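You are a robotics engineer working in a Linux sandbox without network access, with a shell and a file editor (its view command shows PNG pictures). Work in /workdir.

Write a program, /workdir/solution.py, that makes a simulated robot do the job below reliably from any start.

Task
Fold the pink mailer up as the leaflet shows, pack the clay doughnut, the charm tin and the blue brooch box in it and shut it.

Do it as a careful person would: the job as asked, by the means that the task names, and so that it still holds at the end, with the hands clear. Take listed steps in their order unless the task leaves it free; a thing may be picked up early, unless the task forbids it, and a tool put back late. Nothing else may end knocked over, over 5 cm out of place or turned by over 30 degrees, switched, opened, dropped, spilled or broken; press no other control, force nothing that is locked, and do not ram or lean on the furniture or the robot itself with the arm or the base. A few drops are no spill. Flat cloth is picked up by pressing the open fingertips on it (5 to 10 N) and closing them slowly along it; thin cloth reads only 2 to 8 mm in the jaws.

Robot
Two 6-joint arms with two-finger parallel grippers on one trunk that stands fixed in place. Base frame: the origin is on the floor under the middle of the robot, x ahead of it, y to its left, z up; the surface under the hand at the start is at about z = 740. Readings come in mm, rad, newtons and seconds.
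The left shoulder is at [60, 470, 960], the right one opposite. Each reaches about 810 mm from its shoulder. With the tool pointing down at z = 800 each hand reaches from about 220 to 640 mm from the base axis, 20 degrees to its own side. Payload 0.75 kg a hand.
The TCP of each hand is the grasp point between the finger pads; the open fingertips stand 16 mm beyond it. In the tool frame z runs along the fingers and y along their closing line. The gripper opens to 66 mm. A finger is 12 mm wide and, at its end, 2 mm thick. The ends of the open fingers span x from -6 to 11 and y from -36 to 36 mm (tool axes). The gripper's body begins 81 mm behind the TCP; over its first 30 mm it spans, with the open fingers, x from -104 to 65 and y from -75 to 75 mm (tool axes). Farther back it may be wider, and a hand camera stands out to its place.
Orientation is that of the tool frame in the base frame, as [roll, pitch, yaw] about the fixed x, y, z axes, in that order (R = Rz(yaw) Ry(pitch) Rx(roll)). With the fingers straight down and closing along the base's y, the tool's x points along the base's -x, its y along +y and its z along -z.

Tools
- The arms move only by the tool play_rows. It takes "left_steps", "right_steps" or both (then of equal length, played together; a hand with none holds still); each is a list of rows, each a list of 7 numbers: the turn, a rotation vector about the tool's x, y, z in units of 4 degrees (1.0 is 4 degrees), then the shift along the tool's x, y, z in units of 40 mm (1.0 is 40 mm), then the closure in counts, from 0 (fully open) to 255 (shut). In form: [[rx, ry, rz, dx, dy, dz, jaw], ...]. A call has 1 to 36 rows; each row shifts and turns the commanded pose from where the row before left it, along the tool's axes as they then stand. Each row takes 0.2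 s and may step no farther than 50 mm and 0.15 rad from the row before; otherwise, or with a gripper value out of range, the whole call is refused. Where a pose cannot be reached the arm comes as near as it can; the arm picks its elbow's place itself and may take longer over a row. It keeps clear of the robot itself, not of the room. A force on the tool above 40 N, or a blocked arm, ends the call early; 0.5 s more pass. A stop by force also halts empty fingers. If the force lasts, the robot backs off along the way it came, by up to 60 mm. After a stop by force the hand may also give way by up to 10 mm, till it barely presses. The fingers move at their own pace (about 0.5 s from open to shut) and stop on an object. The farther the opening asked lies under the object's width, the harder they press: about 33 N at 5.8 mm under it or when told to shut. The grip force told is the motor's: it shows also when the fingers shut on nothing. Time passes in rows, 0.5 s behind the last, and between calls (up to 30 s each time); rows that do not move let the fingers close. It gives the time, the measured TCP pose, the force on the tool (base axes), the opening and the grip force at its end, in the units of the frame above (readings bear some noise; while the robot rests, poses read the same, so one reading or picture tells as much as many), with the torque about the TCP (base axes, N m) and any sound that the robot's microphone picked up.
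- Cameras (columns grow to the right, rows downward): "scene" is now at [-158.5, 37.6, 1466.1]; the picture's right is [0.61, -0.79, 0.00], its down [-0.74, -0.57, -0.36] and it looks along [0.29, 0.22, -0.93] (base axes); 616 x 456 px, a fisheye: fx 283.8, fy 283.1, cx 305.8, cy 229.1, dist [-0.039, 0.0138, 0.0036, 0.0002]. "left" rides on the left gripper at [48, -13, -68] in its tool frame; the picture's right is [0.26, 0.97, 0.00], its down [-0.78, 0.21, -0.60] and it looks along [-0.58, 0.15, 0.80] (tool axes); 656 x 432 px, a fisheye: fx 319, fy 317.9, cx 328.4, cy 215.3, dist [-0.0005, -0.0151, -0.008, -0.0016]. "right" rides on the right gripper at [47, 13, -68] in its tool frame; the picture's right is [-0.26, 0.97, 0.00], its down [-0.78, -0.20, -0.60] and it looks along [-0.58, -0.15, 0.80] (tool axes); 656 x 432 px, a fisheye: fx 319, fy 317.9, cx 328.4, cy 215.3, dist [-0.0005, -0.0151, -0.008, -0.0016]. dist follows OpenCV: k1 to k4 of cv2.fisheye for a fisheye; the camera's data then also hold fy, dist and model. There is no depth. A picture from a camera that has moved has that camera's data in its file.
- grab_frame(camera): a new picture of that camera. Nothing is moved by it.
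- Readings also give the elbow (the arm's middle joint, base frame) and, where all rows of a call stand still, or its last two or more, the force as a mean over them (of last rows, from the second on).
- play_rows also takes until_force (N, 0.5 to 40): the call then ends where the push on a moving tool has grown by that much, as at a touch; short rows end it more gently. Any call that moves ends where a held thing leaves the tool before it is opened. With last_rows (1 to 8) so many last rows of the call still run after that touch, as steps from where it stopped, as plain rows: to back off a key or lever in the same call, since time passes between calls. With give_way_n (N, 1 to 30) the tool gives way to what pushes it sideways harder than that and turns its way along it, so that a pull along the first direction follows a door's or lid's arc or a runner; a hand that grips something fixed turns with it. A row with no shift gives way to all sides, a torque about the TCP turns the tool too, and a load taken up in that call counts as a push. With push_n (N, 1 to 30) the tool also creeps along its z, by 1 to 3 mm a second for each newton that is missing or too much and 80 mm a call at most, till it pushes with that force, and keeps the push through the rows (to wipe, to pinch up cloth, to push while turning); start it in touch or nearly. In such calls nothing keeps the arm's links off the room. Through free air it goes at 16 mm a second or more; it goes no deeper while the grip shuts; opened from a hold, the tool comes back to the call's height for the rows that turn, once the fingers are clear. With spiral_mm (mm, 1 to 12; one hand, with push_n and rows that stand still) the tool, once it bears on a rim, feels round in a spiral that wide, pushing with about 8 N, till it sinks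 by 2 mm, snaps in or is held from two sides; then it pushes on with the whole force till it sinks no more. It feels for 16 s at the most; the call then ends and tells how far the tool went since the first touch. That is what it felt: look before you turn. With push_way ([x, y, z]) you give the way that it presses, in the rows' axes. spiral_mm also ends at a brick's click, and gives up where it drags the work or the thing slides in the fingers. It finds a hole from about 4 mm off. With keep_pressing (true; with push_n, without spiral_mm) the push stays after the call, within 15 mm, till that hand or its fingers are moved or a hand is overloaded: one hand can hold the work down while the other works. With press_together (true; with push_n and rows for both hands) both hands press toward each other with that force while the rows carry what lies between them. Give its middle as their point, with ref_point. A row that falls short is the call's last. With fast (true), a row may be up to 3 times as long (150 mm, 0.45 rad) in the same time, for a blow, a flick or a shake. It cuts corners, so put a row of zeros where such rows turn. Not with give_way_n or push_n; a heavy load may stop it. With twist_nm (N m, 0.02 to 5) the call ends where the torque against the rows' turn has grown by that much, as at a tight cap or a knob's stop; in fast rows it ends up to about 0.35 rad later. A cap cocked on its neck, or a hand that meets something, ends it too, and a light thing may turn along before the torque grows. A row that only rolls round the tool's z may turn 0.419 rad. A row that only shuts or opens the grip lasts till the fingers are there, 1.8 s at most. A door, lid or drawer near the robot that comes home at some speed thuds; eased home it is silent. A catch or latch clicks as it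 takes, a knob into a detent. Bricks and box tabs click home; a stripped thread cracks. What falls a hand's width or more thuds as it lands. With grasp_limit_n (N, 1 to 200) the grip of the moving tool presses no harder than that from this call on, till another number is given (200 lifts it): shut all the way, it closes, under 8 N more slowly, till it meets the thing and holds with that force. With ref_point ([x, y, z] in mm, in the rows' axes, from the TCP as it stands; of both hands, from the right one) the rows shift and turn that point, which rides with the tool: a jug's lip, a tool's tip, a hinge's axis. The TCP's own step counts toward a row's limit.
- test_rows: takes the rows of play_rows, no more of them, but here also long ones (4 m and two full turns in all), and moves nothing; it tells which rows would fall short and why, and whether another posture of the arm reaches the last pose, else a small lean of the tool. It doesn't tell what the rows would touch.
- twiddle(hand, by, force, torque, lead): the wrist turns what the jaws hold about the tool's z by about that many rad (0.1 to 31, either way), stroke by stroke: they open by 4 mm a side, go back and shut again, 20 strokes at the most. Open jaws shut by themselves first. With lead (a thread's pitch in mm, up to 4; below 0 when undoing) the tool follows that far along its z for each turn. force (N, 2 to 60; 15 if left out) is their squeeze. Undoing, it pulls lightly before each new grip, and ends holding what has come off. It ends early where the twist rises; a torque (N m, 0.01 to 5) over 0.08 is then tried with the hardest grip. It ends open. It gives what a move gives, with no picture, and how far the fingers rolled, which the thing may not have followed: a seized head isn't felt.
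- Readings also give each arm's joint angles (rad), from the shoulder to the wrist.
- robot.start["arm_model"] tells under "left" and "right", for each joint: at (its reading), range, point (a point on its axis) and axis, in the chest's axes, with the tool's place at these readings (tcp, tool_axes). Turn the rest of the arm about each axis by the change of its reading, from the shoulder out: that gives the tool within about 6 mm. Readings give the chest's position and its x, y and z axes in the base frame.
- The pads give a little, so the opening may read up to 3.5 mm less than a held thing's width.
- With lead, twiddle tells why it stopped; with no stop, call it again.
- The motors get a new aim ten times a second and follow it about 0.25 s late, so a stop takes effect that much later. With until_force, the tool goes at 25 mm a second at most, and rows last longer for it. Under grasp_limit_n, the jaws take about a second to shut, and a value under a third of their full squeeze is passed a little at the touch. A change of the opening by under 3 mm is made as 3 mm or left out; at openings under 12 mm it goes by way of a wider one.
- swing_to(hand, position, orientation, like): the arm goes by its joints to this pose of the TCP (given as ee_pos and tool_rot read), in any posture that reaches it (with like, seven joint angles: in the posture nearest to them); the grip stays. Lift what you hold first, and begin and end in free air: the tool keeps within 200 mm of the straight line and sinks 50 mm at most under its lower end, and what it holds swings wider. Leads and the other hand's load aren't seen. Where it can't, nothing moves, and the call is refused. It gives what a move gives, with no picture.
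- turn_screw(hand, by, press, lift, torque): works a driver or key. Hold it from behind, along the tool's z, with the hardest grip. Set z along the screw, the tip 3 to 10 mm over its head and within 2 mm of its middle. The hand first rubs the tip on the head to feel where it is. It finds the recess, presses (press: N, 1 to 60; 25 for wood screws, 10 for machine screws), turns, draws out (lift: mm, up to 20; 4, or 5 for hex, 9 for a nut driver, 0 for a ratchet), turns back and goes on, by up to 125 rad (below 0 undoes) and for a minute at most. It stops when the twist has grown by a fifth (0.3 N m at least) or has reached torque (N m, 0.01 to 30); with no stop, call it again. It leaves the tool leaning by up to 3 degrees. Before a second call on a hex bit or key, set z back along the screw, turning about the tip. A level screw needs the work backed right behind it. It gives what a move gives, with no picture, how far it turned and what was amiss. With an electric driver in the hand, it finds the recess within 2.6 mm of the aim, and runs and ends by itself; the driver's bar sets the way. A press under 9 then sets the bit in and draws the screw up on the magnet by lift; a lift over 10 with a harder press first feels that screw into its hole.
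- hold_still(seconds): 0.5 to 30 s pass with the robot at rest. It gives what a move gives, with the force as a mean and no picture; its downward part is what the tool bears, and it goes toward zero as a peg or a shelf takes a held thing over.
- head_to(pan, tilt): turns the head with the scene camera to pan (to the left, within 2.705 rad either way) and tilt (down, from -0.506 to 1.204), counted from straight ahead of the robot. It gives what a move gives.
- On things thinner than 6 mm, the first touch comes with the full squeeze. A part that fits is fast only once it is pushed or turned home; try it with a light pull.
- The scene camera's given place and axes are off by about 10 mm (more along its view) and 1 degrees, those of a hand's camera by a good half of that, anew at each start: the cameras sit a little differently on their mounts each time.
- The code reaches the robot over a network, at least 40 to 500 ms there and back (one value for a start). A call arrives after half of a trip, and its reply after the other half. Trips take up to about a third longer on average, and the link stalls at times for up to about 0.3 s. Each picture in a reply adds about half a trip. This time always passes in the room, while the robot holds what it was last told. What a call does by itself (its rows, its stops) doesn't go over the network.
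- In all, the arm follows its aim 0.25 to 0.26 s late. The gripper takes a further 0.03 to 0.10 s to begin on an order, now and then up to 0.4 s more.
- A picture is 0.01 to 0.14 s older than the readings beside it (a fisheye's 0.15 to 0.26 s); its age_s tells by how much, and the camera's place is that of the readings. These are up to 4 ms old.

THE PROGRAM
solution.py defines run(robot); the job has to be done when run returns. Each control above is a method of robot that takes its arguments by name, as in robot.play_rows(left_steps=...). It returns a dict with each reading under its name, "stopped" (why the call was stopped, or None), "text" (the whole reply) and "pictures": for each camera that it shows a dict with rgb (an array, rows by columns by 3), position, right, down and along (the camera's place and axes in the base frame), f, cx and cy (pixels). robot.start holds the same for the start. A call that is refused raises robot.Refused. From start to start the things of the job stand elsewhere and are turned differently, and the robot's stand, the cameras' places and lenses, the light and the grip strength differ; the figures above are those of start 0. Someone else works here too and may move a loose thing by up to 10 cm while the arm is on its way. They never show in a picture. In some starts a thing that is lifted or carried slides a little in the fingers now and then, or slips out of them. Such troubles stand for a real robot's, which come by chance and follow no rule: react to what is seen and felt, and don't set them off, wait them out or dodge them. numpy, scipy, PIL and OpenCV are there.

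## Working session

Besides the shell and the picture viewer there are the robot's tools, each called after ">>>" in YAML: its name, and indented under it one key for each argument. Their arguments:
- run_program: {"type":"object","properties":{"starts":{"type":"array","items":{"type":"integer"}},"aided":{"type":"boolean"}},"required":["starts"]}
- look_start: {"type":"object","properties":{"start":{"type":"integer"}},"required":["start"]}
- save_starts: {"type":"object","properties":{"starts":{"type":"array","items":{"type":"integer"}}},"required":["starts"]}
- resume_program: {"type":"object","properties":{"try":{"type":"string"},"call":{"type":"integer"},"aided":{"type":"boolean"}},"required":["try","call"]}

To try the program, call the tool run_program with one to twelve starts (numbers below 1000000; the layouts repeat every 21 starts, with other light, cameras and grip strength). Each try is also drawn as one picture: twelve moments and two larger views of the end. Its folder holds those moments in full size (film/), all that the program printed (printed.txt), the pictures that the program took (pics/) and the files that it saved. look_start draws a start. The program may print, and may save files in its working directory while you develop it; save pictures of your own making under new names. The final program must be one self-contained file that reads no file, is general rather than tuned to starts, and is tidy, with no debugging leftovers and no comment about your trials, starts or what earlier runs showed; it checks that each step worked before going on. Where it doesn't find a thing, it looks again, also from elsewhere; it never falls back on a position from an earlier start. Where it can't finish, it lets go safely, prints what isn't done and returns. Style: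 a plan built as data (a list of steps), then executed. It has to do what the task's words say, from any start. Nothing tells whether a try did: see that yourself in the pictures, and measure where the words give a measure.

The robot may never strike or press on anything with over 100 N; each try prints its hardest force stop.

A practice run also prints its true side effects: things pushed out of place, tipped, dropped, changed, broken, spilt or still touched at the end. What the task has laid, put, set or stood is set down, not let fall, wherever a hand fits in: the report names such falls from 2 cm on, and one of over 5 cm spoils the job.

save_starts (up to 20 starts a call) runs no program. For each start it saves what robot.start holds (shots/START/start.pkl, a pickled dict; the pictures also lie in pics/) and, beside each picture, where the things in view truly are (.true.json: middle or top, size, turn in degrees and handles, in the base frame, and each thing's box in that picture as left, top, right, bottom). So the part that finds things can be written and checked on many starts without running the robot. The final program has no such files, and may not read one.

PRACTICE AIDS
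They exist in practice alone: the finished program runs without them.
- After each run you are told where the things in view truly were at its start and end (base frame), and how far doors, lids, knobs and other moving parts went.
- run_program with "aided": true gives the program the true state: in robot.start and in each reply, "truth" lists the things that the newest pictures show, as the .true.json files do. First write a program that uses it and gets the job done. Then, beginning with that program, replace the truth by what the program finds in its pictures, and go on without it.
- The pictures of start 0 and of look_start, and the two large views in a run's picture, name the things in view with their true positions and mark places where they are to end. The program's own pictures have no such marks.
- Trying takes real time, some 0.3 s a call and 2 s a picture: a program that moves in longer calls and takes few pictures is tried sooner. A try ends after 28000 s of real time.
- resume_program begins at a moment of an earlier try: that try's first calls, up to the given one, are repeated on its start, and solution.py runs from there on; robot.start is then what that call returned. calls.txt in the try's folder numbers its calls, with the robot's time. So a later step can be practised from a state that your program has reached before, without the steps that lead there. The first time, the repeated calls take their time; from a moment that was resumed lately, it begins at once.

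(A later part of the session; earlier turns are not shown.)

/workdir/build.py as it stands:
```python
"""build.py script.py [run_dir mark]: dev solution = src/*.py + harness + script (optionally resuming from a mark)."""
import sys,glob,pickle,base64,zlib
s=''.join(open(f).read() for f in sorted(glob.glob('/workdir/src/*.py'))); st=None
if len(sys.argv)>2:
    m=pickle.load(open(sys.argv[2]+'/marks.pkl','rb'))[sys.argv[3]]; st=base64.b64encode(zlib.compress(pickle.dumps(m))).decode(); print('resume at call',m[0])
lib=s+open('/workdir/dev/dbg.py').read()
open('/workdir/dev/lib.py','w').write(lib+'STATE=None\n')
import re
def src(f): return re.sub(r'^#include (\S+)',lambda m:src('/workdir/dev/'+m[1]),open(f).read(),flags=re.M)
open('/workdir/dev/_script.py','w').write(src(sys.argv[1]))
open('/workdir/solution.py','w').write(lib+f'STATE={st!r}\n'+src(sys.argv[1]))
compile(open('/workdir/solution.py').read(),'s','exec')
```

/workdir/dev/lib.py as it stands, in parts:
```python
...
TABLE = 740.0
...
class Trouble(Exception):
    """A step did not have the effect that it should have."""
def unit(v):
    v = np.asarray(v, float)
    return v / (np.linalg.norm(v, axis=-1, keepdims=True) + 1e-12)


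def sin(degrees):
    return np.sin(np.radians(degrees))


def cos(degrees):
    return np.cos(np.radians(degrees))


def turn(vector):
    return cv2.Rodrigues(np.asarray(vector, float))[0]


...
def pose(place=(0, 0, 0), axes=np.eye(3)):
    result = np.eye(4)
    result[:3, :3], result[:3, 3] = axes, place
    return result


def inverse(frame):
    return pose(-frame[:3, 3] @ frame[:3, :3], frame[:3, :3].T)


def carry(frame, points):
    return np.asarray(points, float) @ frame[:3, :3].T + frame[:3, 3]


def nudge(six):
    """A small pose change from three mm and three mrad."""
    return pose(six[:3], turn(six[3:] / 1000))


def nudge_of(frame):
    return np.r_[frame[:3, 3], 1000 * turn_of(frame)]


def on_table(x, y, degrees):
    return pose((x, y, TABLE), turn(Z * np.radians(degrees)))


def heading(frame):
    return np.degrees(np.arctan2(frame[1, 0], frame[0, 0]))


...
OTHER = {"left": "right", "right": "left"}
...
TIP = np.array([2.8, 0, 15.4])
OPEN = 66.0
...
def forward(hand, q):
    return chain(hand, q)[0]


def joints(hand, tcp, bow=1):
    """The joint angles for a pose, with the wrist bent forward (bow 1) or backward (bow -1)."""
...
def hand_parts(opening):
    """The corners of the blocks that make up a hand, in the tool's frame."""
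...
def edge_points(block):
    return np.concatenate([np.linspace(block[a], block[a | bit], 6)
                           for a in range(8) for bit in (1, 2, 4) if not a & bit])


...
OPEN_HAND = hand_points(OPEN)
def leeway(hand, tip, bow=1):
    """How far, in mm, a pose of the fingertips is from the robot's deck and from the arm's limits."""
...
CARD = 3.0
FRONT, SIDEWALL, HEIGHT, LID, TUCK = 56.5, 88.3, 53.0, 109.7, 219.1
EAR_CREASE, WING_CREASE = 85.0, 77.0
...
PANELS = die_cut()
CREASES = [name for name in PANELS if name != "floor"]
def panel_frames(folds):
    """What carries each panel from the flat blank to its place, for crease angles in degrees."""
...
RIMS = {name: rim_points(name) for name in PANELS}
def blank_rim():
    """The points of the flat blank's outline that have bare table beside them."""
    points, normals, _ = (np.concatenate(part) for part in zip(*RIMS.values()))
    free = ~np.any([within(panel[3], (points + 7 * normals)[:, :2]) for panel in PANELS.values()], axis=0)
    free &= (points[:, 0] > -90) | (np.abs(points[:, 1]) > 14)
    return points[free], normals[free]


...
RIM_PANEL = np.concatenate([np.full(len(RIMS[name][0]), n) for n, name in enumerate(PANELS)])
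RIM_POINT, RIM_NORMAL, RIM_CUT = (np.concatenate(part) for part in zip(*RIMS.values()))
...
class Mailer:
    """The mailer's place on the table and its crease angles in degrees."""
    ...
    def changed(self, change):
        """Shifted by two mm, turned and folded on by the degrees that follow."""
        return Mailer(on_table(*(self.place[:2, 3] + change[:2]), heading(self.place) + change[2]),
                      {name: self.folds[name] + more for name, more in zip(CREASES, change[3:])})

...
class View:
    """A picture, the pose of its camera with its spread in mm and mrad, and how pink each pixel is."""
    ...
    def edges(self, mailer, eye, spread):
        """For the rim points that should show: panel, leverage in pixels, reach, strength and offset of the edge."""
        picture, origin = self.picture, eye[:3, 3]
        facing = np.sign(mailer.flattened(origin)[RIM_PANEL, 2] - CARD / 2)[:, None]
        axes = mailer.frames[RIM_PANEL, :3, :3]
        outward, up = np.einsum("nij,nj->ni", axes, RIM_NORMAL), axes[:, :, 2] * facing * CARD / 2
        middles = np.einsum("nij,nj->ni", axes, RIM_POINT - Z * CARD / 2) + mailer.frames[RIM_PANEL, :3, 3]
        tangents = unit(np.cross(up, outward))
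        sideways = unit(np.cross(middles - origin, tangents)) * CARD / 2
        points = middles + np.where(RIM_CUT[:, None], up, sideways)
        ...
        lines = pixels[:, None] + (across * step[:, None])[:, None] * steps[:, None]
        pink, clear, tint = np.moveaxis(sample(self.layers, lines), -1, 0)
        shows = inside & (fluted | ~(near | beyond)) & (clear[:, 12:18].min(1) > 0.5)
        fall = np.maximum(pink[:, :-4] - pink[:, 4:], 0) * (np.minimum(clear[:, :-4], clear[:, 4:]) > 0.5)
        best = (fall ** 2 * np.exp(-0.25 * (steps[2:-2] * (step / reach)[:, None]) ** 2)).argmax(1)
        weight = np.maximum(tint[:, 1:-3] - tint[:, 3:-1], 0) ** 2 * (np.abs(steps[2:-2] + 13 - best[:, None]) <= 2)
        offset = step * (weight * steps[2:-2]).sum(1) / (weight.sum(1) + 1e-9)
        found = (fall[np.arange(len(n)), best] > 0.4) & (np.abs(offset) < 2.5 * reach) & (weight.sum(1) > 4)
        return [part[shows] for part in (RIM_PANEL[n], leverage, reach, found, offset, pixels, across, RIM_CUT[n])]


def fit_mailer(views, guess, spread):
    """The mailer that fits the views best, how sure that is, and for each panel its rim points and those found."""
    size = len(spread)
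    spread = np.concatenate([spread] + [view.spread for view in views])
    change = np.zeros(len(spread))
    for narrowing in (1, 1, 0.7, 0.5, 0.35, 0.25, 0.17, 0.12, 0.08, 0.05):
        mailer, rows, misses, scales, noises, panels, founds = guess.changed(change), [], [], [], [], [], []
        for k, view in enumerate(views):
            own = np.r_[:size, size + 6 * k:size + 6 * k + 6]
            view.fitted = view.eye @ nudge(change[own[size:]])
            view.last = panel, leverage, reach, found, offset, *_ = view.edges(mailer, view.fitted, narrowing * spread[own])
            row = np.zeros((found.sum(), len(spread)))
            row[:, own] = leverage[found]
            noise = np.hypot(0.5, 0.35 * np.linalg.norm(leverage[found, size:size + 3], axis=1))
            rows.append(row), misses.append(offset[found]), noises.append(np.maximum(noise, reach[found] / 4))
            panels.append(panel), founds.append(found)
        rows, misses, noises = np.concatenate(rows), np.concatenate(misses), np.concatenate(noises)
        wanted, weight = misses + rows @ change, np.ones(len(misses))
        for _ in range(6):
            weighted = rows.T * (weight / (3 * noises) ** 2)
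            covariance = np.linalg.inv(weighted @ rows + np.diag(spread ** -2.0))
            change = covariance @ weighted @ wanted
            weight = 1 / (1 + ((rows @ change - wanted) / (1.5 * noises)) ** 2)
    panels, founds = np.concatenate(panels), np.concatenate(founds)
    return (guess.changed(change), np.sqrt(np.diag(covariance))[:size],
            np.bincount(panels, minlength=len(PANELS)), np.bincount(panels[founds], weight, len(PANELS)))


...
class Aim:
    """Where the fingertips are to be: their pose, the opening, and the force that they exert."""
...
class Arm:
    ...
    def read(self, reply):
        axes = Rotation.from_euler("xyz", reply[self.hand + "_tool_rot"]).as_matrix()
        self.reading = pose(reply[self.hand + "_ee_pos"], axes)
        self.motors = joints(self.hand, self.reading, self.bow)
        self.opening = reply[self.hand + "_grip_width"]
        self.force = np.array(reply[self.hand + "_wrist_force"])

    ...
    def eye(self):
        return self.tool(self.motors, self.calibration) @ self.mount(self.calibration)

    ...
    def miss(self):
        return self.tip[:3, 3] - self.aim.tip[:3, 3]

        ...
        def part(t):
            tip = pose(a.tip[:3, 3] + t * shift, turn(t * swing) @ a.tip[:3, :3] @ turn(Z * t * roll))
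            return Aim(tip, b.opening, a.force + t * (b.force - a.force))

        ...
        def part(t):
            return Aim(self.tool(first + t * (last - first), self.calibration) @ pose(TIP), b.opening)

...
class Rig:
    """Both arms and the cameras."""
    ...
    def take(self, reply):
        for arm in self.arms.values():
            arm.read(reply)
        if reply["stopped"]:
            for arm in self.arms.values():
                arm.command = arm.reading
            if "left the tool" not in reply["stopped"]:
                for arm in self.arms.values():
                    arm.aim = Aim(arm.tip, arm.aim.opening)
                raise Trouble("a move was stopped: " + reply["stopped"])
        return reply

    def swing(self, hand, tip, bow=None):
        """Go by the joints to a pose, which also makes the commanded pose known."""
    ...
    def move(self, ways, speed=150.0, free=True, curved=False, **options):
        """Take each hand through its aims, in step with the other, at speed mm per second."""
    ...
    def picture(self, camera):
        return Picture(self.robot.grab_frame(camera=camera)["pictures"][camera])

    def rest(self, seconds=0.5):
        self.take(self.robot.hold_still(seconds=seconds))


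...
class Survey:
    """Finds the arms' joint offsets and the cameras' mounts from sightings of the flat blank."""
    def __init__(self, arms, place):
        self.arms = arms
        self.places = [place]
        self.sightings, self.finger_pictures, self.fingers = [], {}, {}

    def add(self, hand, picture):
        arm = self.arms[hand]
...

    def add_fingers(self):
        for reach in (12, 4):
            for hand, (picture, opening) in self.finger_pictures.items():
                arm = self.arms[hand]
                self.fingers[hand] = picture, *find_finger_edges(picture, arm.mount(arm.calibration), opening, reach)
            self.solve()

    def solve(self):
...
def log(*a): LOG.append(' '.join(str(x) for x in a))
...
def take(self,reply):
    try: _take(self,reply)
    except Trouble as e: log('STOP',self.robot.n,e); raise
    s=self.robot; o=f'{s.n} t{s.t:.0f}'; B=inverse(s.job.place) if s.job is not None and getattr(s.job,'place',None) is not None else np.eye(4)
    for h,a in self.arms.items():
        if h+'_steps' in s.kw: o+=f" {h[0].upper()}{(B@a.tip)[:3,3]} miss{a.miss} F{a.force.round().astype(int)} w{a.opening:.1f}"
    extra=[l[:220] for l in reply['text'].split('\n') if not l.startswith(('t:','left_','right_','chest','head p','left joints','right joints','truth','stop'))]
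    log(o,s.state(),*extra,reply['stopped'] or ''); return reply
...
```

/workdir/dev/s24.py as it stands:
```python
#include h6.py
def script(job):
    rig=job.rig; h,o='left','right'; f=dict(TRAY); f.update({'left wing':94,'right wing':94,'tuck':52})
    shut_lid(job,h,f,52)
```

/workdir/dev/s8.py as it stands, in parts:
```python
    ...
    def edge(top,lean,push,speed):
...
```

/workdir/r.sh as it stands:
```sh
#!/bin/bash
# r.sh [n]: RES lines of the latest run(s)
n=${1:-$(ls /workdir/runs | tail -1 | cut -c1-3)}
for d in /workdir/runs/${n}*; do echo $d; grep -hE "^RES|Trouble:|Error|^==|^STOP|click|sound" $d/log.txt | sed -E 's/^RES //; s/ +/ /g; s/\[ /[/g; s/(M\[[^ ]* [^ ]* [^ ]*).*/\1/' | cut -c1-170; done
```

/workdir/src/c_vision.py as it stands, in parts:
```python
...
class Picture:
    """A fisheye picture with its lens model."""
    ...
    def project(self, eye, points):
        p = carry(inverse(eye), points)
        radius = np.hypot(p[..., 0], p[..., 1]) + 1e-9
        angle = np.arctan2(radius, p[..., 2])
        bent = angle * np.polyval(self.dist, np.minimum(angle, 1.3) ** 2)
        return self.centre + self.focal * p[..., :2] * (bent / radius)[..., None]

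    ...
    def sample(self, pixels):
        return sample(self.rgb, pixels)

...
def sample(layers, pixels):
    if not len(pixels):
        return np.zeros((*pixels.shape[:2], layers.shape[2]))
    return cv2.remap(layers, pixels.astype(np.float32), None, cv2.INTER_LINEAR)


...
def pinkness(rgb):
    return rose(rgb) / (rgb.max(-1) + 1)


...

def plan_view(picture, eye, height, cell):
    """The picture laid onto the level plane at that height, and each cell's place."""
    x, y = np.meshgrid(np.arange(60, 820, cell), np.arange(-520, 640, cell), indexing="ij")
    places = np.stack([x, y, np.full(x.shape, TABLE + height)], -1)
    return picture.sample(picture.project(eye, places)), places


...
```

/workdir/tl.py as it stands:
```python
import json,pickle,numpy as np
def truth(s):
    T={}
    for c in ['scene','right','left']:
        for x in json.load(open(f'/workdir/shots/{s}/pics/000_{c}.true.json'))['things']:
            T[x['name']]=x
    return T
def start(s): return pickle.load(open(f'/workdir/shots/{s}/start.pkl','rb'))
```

View /tmp/a.png

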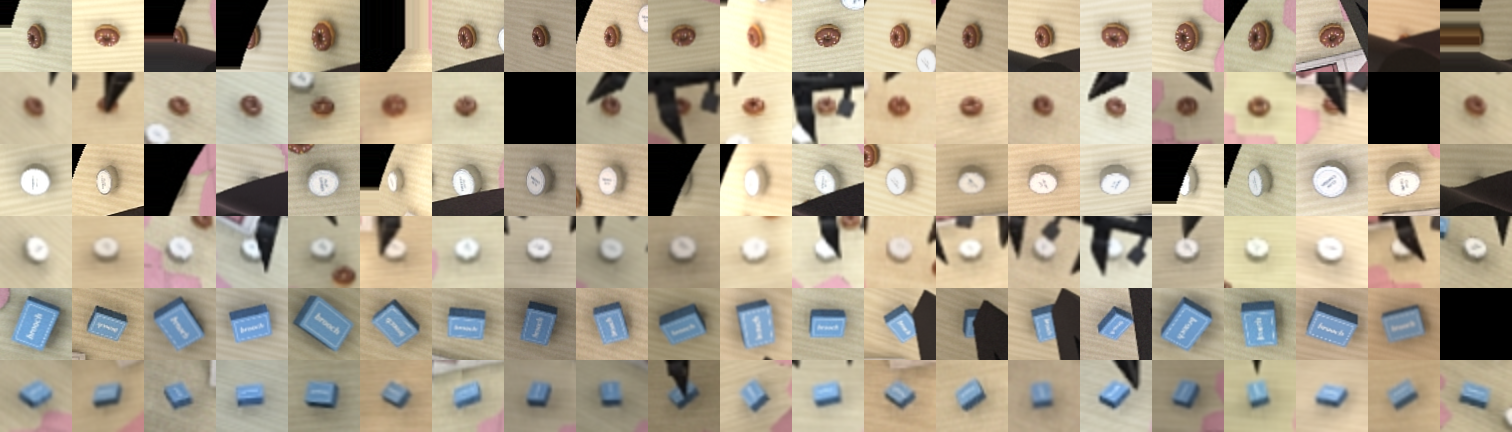

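```bash
cd /workdir; python3 - <<'EOF'
s=open('src/c_vision.py').read()
i=s.index('def plan_view')
open('src/c_vision.py','w').write(s[:i])
EOF
cat > src/c_xsearch.py <<'EOF'
# ---------------------------------------------------------------- searching the table

WHOLE_TABLE = (60, -560), (820, 640)


def plan_view(picture, eye, area, height, cell):
    """The picture laid onto the level plane at that height, each cell's place, and which cells are lit."""
    x, y = np.meshgrid(*(np.arange(low, high, cell) for low, high in zip(*area)), indexing="ij")
    places = np.stack([x, y, np.full(x.shape, TABLE + height)], -1)
    rgb = picture.sample(picture.project(eye, places))
    return rgb, places, rgb.max(-1) > 0.55 * np.percentile(rgb.max(-1), 85)


def shadow(points, eye, height):
    """Where points seem to lie on the level plane at that height."""
    rays = points - eye[:3, 3]
    return (eye[:3, 3] + rays * (TABLE + height - eye[2, 3]) / rays[:, 2:])[:, :2]


def stencil(outlines, cell, half):
    shape = np.zeros((2 * half + 1,) * 2, np.uint8)
    for outline in outlines:
        cv2.fillPoly(shape, [np.round(16 * (outline[:, ::-1] / cell + half)).astype(np.int32)], 1, shift=4)
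    return shape


def mean_under(evidence, shape):
    return cv2.filter2D(evidence.astype(np.float32), -1, shape / max(shape.sum(), 1), borderType=cv2.BORDER_CONSTANT)


def search_mailer(picture, eye, folds, headings, cell=4.0):
    """Match the mailer's shape, at all places and these angles, to the pink parts of a picture."""
    rgb, places, lit = plan_view(picture, eye, WHOLE_TABLE, CARD, cell)
    pink = pinkness(rgb)
    evidence = np.clip((pink - np.median(pink[lit]) - 0.08) / 0.05, -1, 1) * (lit | (pink > 0.2))
    best, found = 0.35, None
    for degrees in headings:
        frames = Mailer(on_table(370, 0, degrees), folds).frames
        outlines = [shadow(carry(frame, np.insert(panel[3], 2, CARD, 1)), eye, CARD) - (370, 0)
                    for frame, panel in zip(frames, PANELS.values())]
        shape = stencil(outlines, cell, int(300 / cell))
        score = mean_under(evidence, shape) - 0.2 * mean_under(evidence, cv2.dilate(shape, np.ones((7, 7))) - shape)
        if score.max() > best:
            best, found = score.max(), on_table(*places.reshape(-1, 3)[score.argmax(), :2], degrees)
    return found


def circles(*radii_and_heights):
    angles = np.arange(0, 360, 15)
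    return np.concatenate([np.c_[r * cos(angles), r * sin(angles), np.full(24, z)] for r, z in radii_and_heights])


def brown(red, blue, light):
    return np.minimum(red / 0.2, (0.3 * red + 0.04 - blue) / 0.08)


def white(red, blue, light):
    return np.min([(blue + 0.5 * light) / 0.25, (0.14 - red) / 0.08, (red + 0.27) / 0.08], axis=0)


def azure(red, blue, light):
    return np.minimum((-red - 0.12) / 0.15, (blue - 0.15) / 0.15)


class Thing:
    """Something to be packed: its colour, the points that bound that colour, and its width along its own y."""

    def __init__(self, name, colour, points, width, headings=(0,)):
        self.name, self.colour, self.points, self.width, self.headings = name, colour, points, width, headings

    def search(self, picture, eye, area, cell):
        """Places in that area which look like this thing, the likeliest first."""
        height = self.points[:, 2].mean()
        rgb, places, lit = plan_view(picture, eye, area, height, cell)
        logs = np.log(rgb + 4)
        tints = np.stack([logs[..., 0] - logs[..., 1], logs[..., 2] - logs[..., 1], logs[..., 1]])
        wood = lit & (pinkness(rgb) < 0.1)
        if wood.sum() < 100:
            return []
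        evidence = np.clip(self.colour(*(tints - np.median(tints[:, wood], axis=1)[:, None, None])), 0, 1)
        evidence *= rgb.max(-1) > 0.22 * np.median(rgb[wood].max(-1))
        middle, half = np.mean(area, axis=0), int(55 / cell)
        sector = (np.arctan2(*np.mgrid[-half:half + 1, -half:half + 1]) * 3 / np.pi // 1) % 6
        scores = []
        for degrees in self.headings:
            outline = shadow(carry(on_table(*middle, degrees), self.points), eye, height) - middle
            shape = stencil([cv2.convexHull(outline.astype(np.float32))[:, 0]], cell, half)
            ring = (ndimage.distance_transform_edt(1 - shape) < 1 + 8 / cell) - shape
            contrasts = np.sort([mean_under(evidence, shape * (sector == n)) - mean_under(evidence, ring * (sector == n))
                                 for n in range(6)], axis=0)
            scores.append(np.minimum(contrasts.mean(0), 2 * contrasts[:2].mean(0)))
        score = np.max(scores, axis=0)
        peaks = np.argwhere((score > 0.2) & (score == ndimage.maximum_filter(score, half)))
        self.scores = sorted((score[tuple(peak)] for peak in peaks), reverse=True)
        return [on_table(*places[i, j, :2], self.headings[np.argmax([s[i, j] for s in scores])])
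                for i, j in sorted(peaks, key=lambda peak: -score[tuple(peak)])]


DOUGHNUT = Thing("clay doughnut", brown, circles((17.5, 4), (19.7, 9), (17.5, 15)), 39.5)
TIN = Thing("charm tin", white, circles((21, 20)), 44)
BROOCH_BOX = Thing("blue brooch box", azure, np.array([(x, y, z) for x in (-24, 24) for y in (-18, 18) for z in (0, 20)]),
                   36, range(0, 180, 5))
THINGS = DOUGHNUT, TIN, BROOCH_BOX


EOF
python3 build.py dev/s24.py; cat > dev/w3.py <<'EOF'
import sys; sys.path[:0]=['/workdir/dev','/workdir']
from lib import *
from tl import *
print(truth(2)['mailer leaflet'] if 'mailer leaflet' in truth(2) else [t for n,t in truth(2).items() if n.startswith('mailer')])
t0=time.time()
for s in range(21):
    T=truth(s); p=Picture(start(s)['pictures']['scene']); o=[]
    for th in THINGS:
        c=np.array(T[th.name]['centre'][:2]); F=th.search(p,p.told,((200,-560),(700,600)),4.0)
        o.append(' '.join(f"{np.linalg.norm(f[:2,3]-c):.0f}:{sc:.2f}" for f,sc in zip(F[:3],th.scores)))
    print(s,' | '.join(o))
print((time.time()-t0)/21)
EOF
python3 dev/w3.py
```

```text
{'name': 'mailer leaflet', 'centre': [733.0, 189.0, 873.0], 'size': [420.0, 193.0, 265.0], 'yaw': -78.0, 'tilt': 0, 'foot_top_z': [740.0, 1005.0], 'box': [32, 194, 304, 474]}
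0 4:0.69 | 4:0.66 315:0.27 399:0.24 | 8:0.73
1 10:0.58 | 8:0.62 264:0.39 455:0.23 | 7:0.69
2 15:0.71 | 12:0.65 247:0.35 486:0.32 | 17:0.67
3 22:0.71 | 34:0.32 176:0.27 188:0.24 | 31:0.69
4 15:0.68 | 21:0.61 180:0.33 412:0.30 | 11:0.73
5 37:0.70 | 49:0.57 45:0.36 255:0.30 | 47:0.63
6 9:0.70 | 4:0.61 213:0.30 246:0.27 | 7:0.69
7 17:0.47 | 21:0.65 | 21:0.75
8 29:0.68 | 28:0.61 245:0.26 463:0.20 | 30:0.56
9 13:0.47 | 14:0.68 | 15:0.65
10 15:0.70 150:0.36 | 16:0.61 220:0.24 | 19:0.61
11 3:0.67 499:0.26 549:0.22 | 6:0.35 | 5:0.74
12 16:0.74 | 21:0.60 | 20:0.60
13 7:0.73 | 8:0.68 | 17:0.74
14 32:0.71 | 32:0.61 225:0.30 226:0.25 | 29:0.57
15 21:0.72 | 20:0.27 | 20:0.73
16 11:0.71 | 14:0.67 139:0.30 297:0.20 | 13:0.72
17 21:0.70 | 17:0.60 | 22:0.64
18 24:0.52 | 13:0.57 291:0.25 466:0.24 | 18:0.71
19 5:0.50 432:0.27 | 155:0.32 2:0.23 | 12:0.68
20 13:0.74 | 17:0.60 267:0.23 | 15:0.69
1.2450399512336368
```

```bash
cd /workdir; cat > dev/w4.py <<'EOF'
import sys; sys.path[:0]=['/workdir/dev','/workdir']
from lib import *
from tl import *
ims=[]
for s in range(21):
    T=truth(s); p=Picture(start(s)['pictures']['scene'])
    rgb,pl,_=plan_view(p,p.told,((100,-400),(1000,680)),0,5.0); im=np.ascontiguousarray(rgb[...,::-1]).astype(np.uint8)
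    for *_,o in PANELS.values(): cv2.polylines(im,[(((o+(372,0))-(100,-400))/5)[:,::-1].round().astype(np.int32)],True,(0,160,0),1)
    im=np.ascontiguousarray(im[::-1,::-1]); cv2.putText(im,str(s),(3,14),0,0.5,(255,0,0),2); ims.append(im)
cv2.imwrite('/tmp/a.png',np.vstack([np.hstack(ims[i:i+7]) for i in (0,7,14)]))
EOF
python3 dev/w4.py; grep -l leaflet shots/*/pics/*.json | head -30; python3 - <<'EOF'
import pickle,glob
seen={}
for f in sorted(glob.glob('/workdir/runs/0[01]*/rec.pkl')):
    s=int(f.split('start')[1].split('/')[0])%21
    if s in seen: continue
    for r in pickle.load(open(f,'rb')):
        for t in r[3].get('truth') or []:
            if 'leaflet' in t['name']: seen.setdefault(s,(t['centre'],t['yaw']))
print(seen)
EOF
```

```text
shots/2/pics/000_left.true.json
shots/2/pics/000_right.true.json
shots/2/pics/000_scene.true.json
{}
```

View /tmp/a.png

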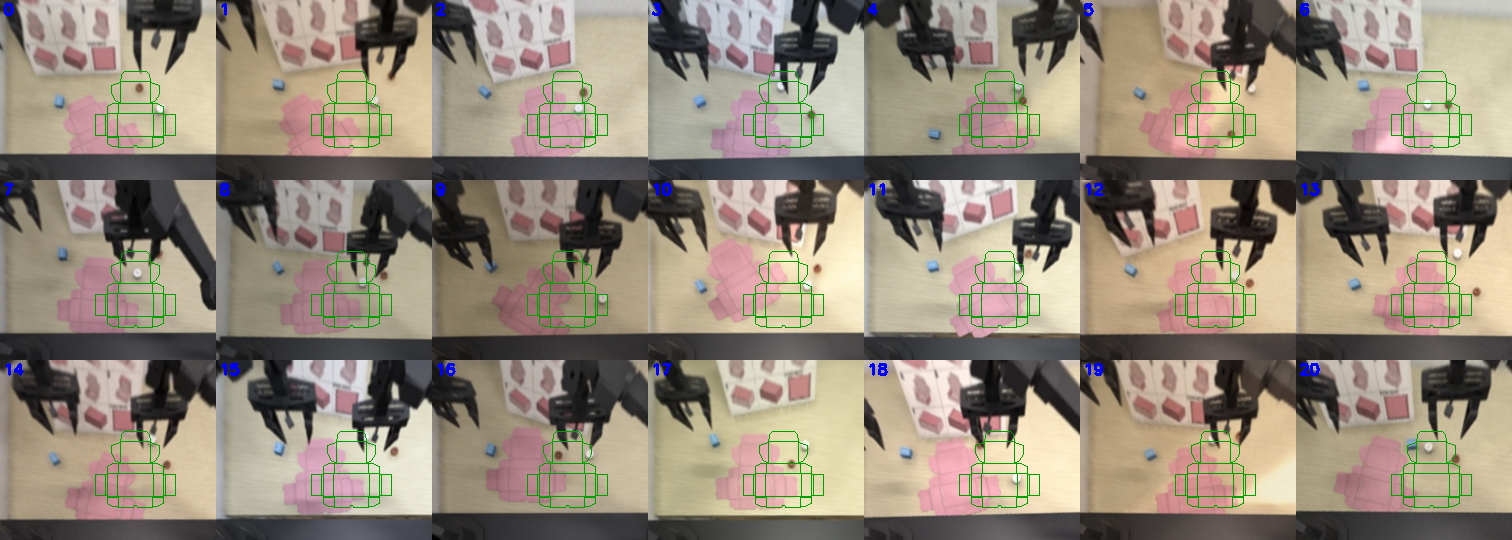

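```bash
cd /workdir; for r in 029 038 043; do ./r.sh $r | grep -E "UP|held|rest|span|pressed|open|rolled" | cut -c1-78; done; grep -E "^True|^False|^cal|^\{" runs/021_start13/log.txt | tail -9 | sed -E 's/ +/ /g' | cut -c1-150; tail -1 runs/043_start13/log.txt; grep -E "^400|^399|^398" runs/043_start13/log.txt | cut -c1-60
```

```text
l UP [20.7] [76.6 124.6 12.4] [-3.6 -1. 1. ] M[378, 1, 741]a-1
l held [16.7, 30.5, 0.0] [100.9 69.4 2.1] [-3.3 -0.8 -5. ] M[378, 0, 741]a-1
l rest [49.9, 10.1, 0.3] [60.9 170. 80. ] [1.1 0. 0.1] M[378, 1, 741]a-1
l UP [17.2] [-83.6 124.9 10.3] [-3.6 -0.2 -1.1] M[378, 1, 741]a-1
l held [12.0, 30.4, 0.3] [-106.1 71.1 4.6] [-1.7 0.8 -2.6] M[378, 0, 741]a0
l rest [54.2, 14.9, 0.3] [-62.4 172.4 80. ] [-2.3 2.4 0.1] M[377, -1, 741]a0
l rest [77.6, 0.5, 0.0, 0.0] [-62.4 149.8 109.3] [-1.7 -0.2 1.3] M[380, -5, 74
l rest [77.7, 0.1, -0.3, 0.0] [93.9 151.4 99.7] [-2.1 1.3 -0.8] M[379, -4, 741
l rest [68.8, 83.2] [18.7 150.2 69.9] [-1.3 0.2 -0.1] M[379, -5, 741]a2
l rest [70.0, 96.5] [-19.4 149.7 70.8] [0.6 -0.3 0.8] M[379, -5, 741]a2
l UP [5.7, 3.6, 3.1] [-10.7 186. 11.7] [-2.7 -1.1 0.4] M[379, -5, 741]a2
l rest [45.6, 1.4, 1.4, 96.5, 83.1] [-9.5 199.5 79. ] [-1.5 -0.7 -0. ] M[379, 
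STOP 211 a move was stopped: stopped in row 3 (left hand): the held thing left
<run_path>.Trouble: a move was stopped: stopped in row 3 (left hand): the held
r rest [74.7, 82.0] [20.5 148.6 70.5] [0.4 1.4 0.5] M[379, -4, 741]a2
r rest [74.9, 91.8] [-18.9 149.8 69.4] [1.1 0.3 -0.6] M[379, -4, 741]a2
l rest [73.5, 82.0] [19.8 148.8 70.9] [-0.1 -1.2 0.9] M[378, -5, 741]a2
l rest [74.5, 90.4] [-19.9 149.7 68.3] [0.1 -0.3 -1.7] M[378, -5, 741]a2
l UP [6.1, 3.4, 3.0] [-9.6 186.4 12.4] [-1.7 -1.1 1. ] M[378, -7, 741]a2
l rest [45.9, 1.4, 1.4, 90.4, 87.7] [-8.1 200.6 77.5] [-0. 0.5 -1.5] M[378, -7
r span (52, 44, 4) w44 [74.4, 74.9, 73.9, 85.1] [1.1 67.9 51.2] [1. 3.1 -0.8] 
r span (48, 34, 6) w32 [75.3, 78.3, 74.6, 83.9] [0.8 68.2 48.1] [0.7 2.8 0.1] 
r span (44, 24, 8) w22 [79.1, 81.4, 74.6, 83.6] [0.7 68.3 45. ] [0.7 2.7 1. ] 
r span (40, 14, 10) w10 [85.0, 85.8, 73.8, 83.0] [1.2 68.7 41. ] [1.1 2.4 1. ]
== span (call 235)
l open [88.6, 87.9, 74.2] [-9.5 93.9 28.3] [-3.5 -2.1 1.8] M[380, -6, 742]a3
r rest [89.2, 95.7] [12.4 148.4 59.8] [0.4 1.6 -0.2] M[387, 7, 742]a0
r rest [88.4, 100.1] [-13.1 150.5 61.4] [-1.1 -0.5 1.4] M[385, 7, 742]a0
r UP [5.6, 3.7, 3.2] [-8.5 184.2 11.7] [-0.8 3.1 0.4] M[386, 8, 742]a0
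r rest [84.3, 1.4, 1.4, 100.1, 95.6] [-8.5 200.5 78.9] [-0.5 -0.6 0.1] M[386, 
r rolled w44.5 [89.8, 98.5, 41.7, 94.1, 93.8, 89.5, 89.2] [-8.7 55.1 25.4] [-4
r open w23.8 [89.5, 80.3, 98.8, 89.5, 89.5, 89.5, 89.2] [-5.5 97.5 75. ] [-2.4
r pressed w0.0 [89.5, 81.7, 97.4, 89.5, 89.5, 89.5, 89.2] [0.8 84.5 79.3] [0.8
r rest w29.9 [64.7, 0.3, -0.0] [4.5 98.9 187.5] [-0.1 1.2 -0.3] M[354, -17, 74
r rest w62.2 [94.7, -1.5, -0.0] [68.6 89.6 161. ] [-0.9 -0.1 1. ] M[353, -18, 
l rest w29.9 [64.7, 0.2, -0.0] [6.1 99.7 186.4] [1.6 -0.5 -1.5] M[370, 46, 741
l rest w62.2 [94.2, -1.5, -0.0] [69.5 89.2 162. ] [0. -0.3 2. ] M[369, 47, 741
l rest w29.9 [51.3, 1.0, 90.2, 94.2, 94.4] [-6.3 28.1 204.4] [-1.4 3.2 -2.7] M
True [ -2.6 -3. 5. 15. 1. -48.4 -1.7 -0.7 1.8 1.2 8. -14.8 1.4 9.7 4. ] [330.2 77.1 740. ] -9.983073047093859
{'left': (0, 0, -60), 'right': (0, 0, -60)}
True [355.5 15.4 740. ] -6.909351876206132 0.3599686490480556
{'left': (0, 0, -60), 'right': (0, 0, -60)}
True [373.2 1.8 740. ] -1.0210876967153903 0.36246858073896365
True [373.6 0.8 740. ] -1.0213932647443102 0.43194404760264044
True 0.44636804802873165
cal [ 10.2 -2.5 7.9 -22.8 17.4 -89. 1.5 -0.4 -0.1 8.2 -0.2 -3.3 -5.9 -5.7 -0.6]
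cal [ -4.1 -10.3 12.4 13.9 1.4 -44. -1.5 0.4 -0.1 1.1 7.5 -15.1 0.7 14.3 -1.1]
real 316 cpu 2
398 t754 L[ -6.3  28.1 204.4] miss[-1.4  3.2 -2.7] F[ 3 -6 -
```

```bash
cd /workdir; mkdir -p old; cp -r src old/src_1; cp dev/dbg.py old/dbg_1.py; cp dev/lib.py old/lib_1.py
python3 - <<'EOF'
s=open('src/c_watch.py').read()
i=s.index('def fit_mailer')
s=s[:i]+'''class Fit:
    """The mailer that best matches some views, from a guess and the spread of its place and creases."""

    def __init__(self, views, guess, spread):
        size = len(spread)
        spread = np.concatenate([spread] + [view.spread for view in views])
        change = np.zeros(len(spread))
        for narrowing in (1, 1, 0.7, 0.5, 0.35, 0.25, 0.17, 0.12, 0.08, 0.05):
            mailer, parts, expected = guess.changed(change), [], 0
            for k, view in enumerate(views):
                own = np.r_[:size, size + 6 * k:size + 6 * k + 6]
                eye = view.eye @ nudge(change[own[size:]])
                leverage, reach, found, offset = view.edges(mailer, eye, narrowing * spread[own])
                rows = np.zeros((len(found), len(spread)))
                rows[:, own] = leverage
                noise = np.hypot(0.5, 0.35 * np.linalg.norm(leverage[:, size:size + 3], axis=1))
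                parts.append((rows[found], offset[found], np.maximum(noise, reach / 4)[found]))
                expected += len(found)
            rows, offset, noise = (np.concatenate(part) for part in zip(*parts))
            wanted, weight = offset + rows @ change, np.ones(len(offset))
            for _ in range(6):
                weighted = rows.T * (weight / (3 * noise) ** 2)
                covariance = np.linalg.inv(weighted @ rows + np.diag(spread ** -2.0))
                change = covariance @ weighted @ wanted
                weight = 1 / (1 + ((rows @ change - wanted) / (1.5 * noise)) ** 2)
        self.mailer, self.doubt = guess.changed(change), np.sqrt(np.diag(covariance))[:size]
        self.eye_nudges = change[size:].reshape(-1, 6)
        self.score = weight.sum() - 0.62 * expected
        self.sound = self.score > 8 and self.doubt[:2].max() < 3
        self.support = weight.sum(), expected


'''
s=s.replace('''        return [part[shows] for part in (RIM_PANEL[n], leverage, reach, found, offset, pixels, across, RIM_CUT[n])]''','''        self.last = pixels[shows], found[shows]
        return leverage[shows], reach[shows], found[shows], offset[shows]''')
s=s.replace('"""For the rim points that should show: panel, leverage in pixels, reach, strength and offset of the edge."""','"""For the rim points that should show: leverage and reach in pixels, whether an edge is found, its offset."""')
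open('src/c_watch.py','w').write(s)
s=open('src/c_xsearch.py').read()
s=s.replace('''        logs = np.log(rgb + 4)
        tints = np.stack([logs[..., 0] - logs[..., 1], logs[..., 2] - logs[..., 1], logs[..., 1]])
        wood = lit & (pinkness(rgb) < 0.1)
        if wood.sum() < 100:
            return []
        evidence = np.clip(self.colour(*(tints - np.median(tints[:, wood], axis=1)[:, None, None])), 0, 1)
        evidence *= rgb.max(-1) > 0.22 * np.median(rgb[wood].max(-1))
''','''        evidence = coloured(self.colour, rgb, lit)
''').replace('''def brown(''','''def coloured(colour, rgb, lit):
    """How well, from 0 to 1, each cell has a colour that is told by how it differs from the table's wood."""
    logs = np.log(rgb + 4)
    tints = np.stack([logs[..., 0] - logs[..., 1], logs[..., 2] - logs[..., 1], logs[..., 1], logs.max(-1)])
    wood = lit & (pinkness(rgb) < 0.1)
    if wood.sum() < 100:
        return np.zeros(lit.shape)
    red, blue, light, brightest = tints - np.median(tints[:, wood], axis=1)[:, None, None]
    return np.clip(colour(red, blue, light), 0, 1) * (brightest > -1.4)


def brown(''').replace("(score > 0.2)","(score > 0.42)")
s=s.replace('''its colour, the points that bound that colour, and its width along its own y."""

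    def __init__(self, name, colour, points, width, headings=(0,)):
        self.name, self.colour, self.points, self.width, self.headings = name, colour, points, width, headings
''','''its colour, the points that bound that colour, its length and its width."""

    def __init__(self, name, colour, points, length, width):
        self.name, self.colour, self.points, self.length, self.width = name, colour, points, length, width
        self.headings = range(0, 180, 5) if length > width else [0]

    def grips(self):
        """The turns at which the jaws can close on it, each with the width between them."""
        if self.length > self.width:
            return [(0, self.width), (180, self.width), (90, self.length), (270, self.length)]
        return [(degrees, self.width) for degrees in range(0, 360, 15)]
''').replace("(17.5, 15)), 39.5)","(17.5, 15)), 40, 40)").replace("(21, 20)), 44)","(21, 20)), 44, 44)").replace('''BROOCH_BOX = Thing("blue brooch box", azure, np.array([(x, y, z) for x in (-24, 24) for y in (-18, 18) for z in (0, 20)]),
                   36, range(0, 180, 5))''','''BROOCH_BOX = Thing("blue brooch box", azure,
                   np.array([(x, y, z) for x in (-24, 24) for y in (-18, 18) for z in (0, 20)]), 48, 36)''')
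open('src/c_xsearch.py','w').write(s)
s=open('src/d_rig.py').read()
s=s.replace('''            arm.read(reply)
        if reply["stopped"]:''','''            arm.read(reply)
        self.heard += str(reply.get("heard") or "")
        if reply["stopped"]:''')
open('src/d_rig.py','w').write(s)
EOF
cat > src/e_job.py <<'EOF'
# ---------------------------------------------------------------- hands and eyes at work

CAMERAS = "left", "right", "scene"
LOCKED, FLAT, LOOSE, UNSEEN = 1.0, 1.5, 5.0, 12.0       # degrees by which a crease may differ from what is thought


def attitude(hand, lean=0.0, toward=0.0, roll=0.0, pitch=0.0):
    """Tool axes, given for the left hand and mirrored for the right one.

    With no lean and roll the fingers point down and close along y, the camera on the robot's side.
    They are rolled about the vertical, leant so that they point toward that bearing, then pitched about y.
    """
    s = SIDE[hand]
    tilt = turn(np.radians(lean) * np.array([sin(s * toward), -cos(s * toward), 0]))
    return turn(Y * np.radians(pitch)) @ tilt @ turn(Z * np.radians(s * roll)) @ np.diag([-1.0, 1, -1])


class Hand:
    """One hand. Places and forces are in the mailer's frame, given for the left hand and mirrored for the right."""

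    def __init__(self, job, name):
        self.job, self.rig, self.name, self.arm = job, job.rig, name, job.rig.arms[name]
        self.flip = np.array([1, SIDE[name], 1])
        self.holding = None     # the part of the mailer by which it holds that still

    @property
    def other(self):
        return self.job.hands[OTHER[self.name]]

    def crease(self, name):
        return name if name in CREASES else f"{self.name} {name}"

    def at(self, point, axes, opening=None, force=(0, 0, 0), finger=0):
        """An aim for the middle of the fingertips, or for the outer (1) or inner (-1) one."""
        offset = pose(-finger * SIDE[self.name] * Y * (opening or 0) / 2)
        tip = self.job.place @ pose(self.flip * point, attitude(self.name, *axes)) @ offset
        return Aim(tip, opening, self.job.place[:3, :3] @ (self.flip * force))

    def over_table(self, point, axes, opening=OPEN):
        return Aim(pose(self.flip * point + TABLE * Z, attitude(self.name, *axes)), opening)

    def here(self, opening=None, force=(0, 0, 0), up=0.0, back=0.0):
        return Aim(pose(up * Z) @ self.arm.aim.tip @ pose(-back * Z), opening, force)

    def outer_finger(self):
        return self.flip * carry(inverse(self.job.place) @ self.arm.tip, SIDE[self.name] * Y * self.arm.opening / 2)

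    def fly(self, *aims):
        self.rig.move({self.name: list(aims)}, 200, curved=True)

    def go(self, *aims, speed=150):
        self.rig.move({self.name: list(aims)}, speed)

    def work(self, *aims, speed=40, **options):
        self.rig.move({self.name: list(aims)}, speed, False, **options)

    def settle(self, tolerance=2.0):
        self.rig.settle(self.name, tolerance=tolerance)

    def look(self):
        self.job.look(self.name)

    def expect(self, names, *outcomes):
        self.job.expect([self.crease(name) for name in names], outcomes)

    def fold(self, name):
        return self.job.fold(self.crease(name))

    def bend_wrist(self, bow):
        if self.arm.bow != bow:
            aim = self.at((-5, 200, 140), (45, -80, -90))
            self.fly(aim)
            self.rig.swing(self.name, aim.tip, bow)

    def withdraw(self):
        """Let go of whatever is touched, back out along the fingers and rise."""
        gripping = self.arm.opening > self.arm.aim.opening + 1.5
        opening = min(self.arm.opening + 16, OPEN) if gripping else self.arm.aim.opening
        self.work(self.here(), *[self.here(opening)] * 3, grasp_limit_n=200)
        self.holding = None
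        if self.arm.tip[2, 3] < TABLE + 220 and abs(self.outer_finger()[1]) < 260:
            self.work(self.here(back=70, up=8), speed=80)

    def stand_by(self):
        self.bend_wrist(1)
        self.fly(self.at((-30, 215, 140), (20, -90, -70), OPEN))


class Job:
    """What is known of the mailer and the things, kept up to date by looking."""

    def __init__(self, robot):
        self.rig = Rig(robot)
        self.hands = {name: Hand(self, name) for name in SIDE}
        self.place, self.workplace, self.survey = None, None, None
        self.folds, self.spreads = dict.fromkeys(CREASES, 0.0), dict.fromkeys(CREASES, FLAT)
        self.outcomes = {}      # for creases not seen since they were worked: what may have come of it
        self.scene_nudge, self.scene_spread = np.zeros(6), (14, 22)
        self.things, self.packed = {}, {}

    @property
    def mailer(self):
        return Mailer(self.place, self.folds)

    def view(self, camera):
        picture = self.rig.picture(camera)
        if camera == "scene":
            return View(picture, picture.told @ nudge(self.scene_nudge), self.scene_spread)
        arm = self.rig.arms[camera]
        fingers = [carry(arm.tip, edge_points(block) - TIP) for block in hand_parts(arm.opening)[4:]]
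        return View(picture, arm.eye, (0.8, 5), fingers)

    def expect(self, names, outcomes):
        """Note what some creases' angles should be now, and what else they may be."""
        outcomes = [dict(zip(names, np.atleast_1d(outcome))) for outcome in outcomes]
        self.folds.update(outcomes[0])
        self.spreads.update(dict.fromkeys(names, UNSEEN))
        self.outcomes[names[0]] = outcomes[1:]

    def lock(self, folds):
        for name, angle in folds.items():
            self.folds[name], self.spreads[name] = angle, LOCKED
            self.outcomes.pop(name, None)

    def fit(self, views, place, widening=1):
        spread = np.r_[widening * np.array([5, 5, 2.5]), list(self.spreads.values())]
        best = Fit(views, Mailer(place, self.folds), spread)
        for outcomes in self.outcomes.values():
            start = best.mailer if best.sound else Mailer(place, self.folds)
            for outcome in outcomes:
                other = Fit(views, Mailer(start.place, {**start.folds, **outcome}), spread)
                if other.score > best.score + 8:
                    best = other
        return best

    def look(self, *cameras):
        """Find the mailer anew, with more cameras and a search of the table if need be."""
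        views = {camera: self.view(camera) for camera in cameras}
        fit = self.fit(views.values(), self.place)
        if not fit.sound:
            views.update({camera: self.view(camera) for camera in CAMERAS if camera not in views})
            scene, turns = views["scene"], heading(self.place) + np.arange(-48, 49, 4)
            places = self.place, search_mailer(scene.picture, scene.eye, self.folds, turns)
            fits = [self.fit(views.values(), place, 2) for place in places if place is not None]
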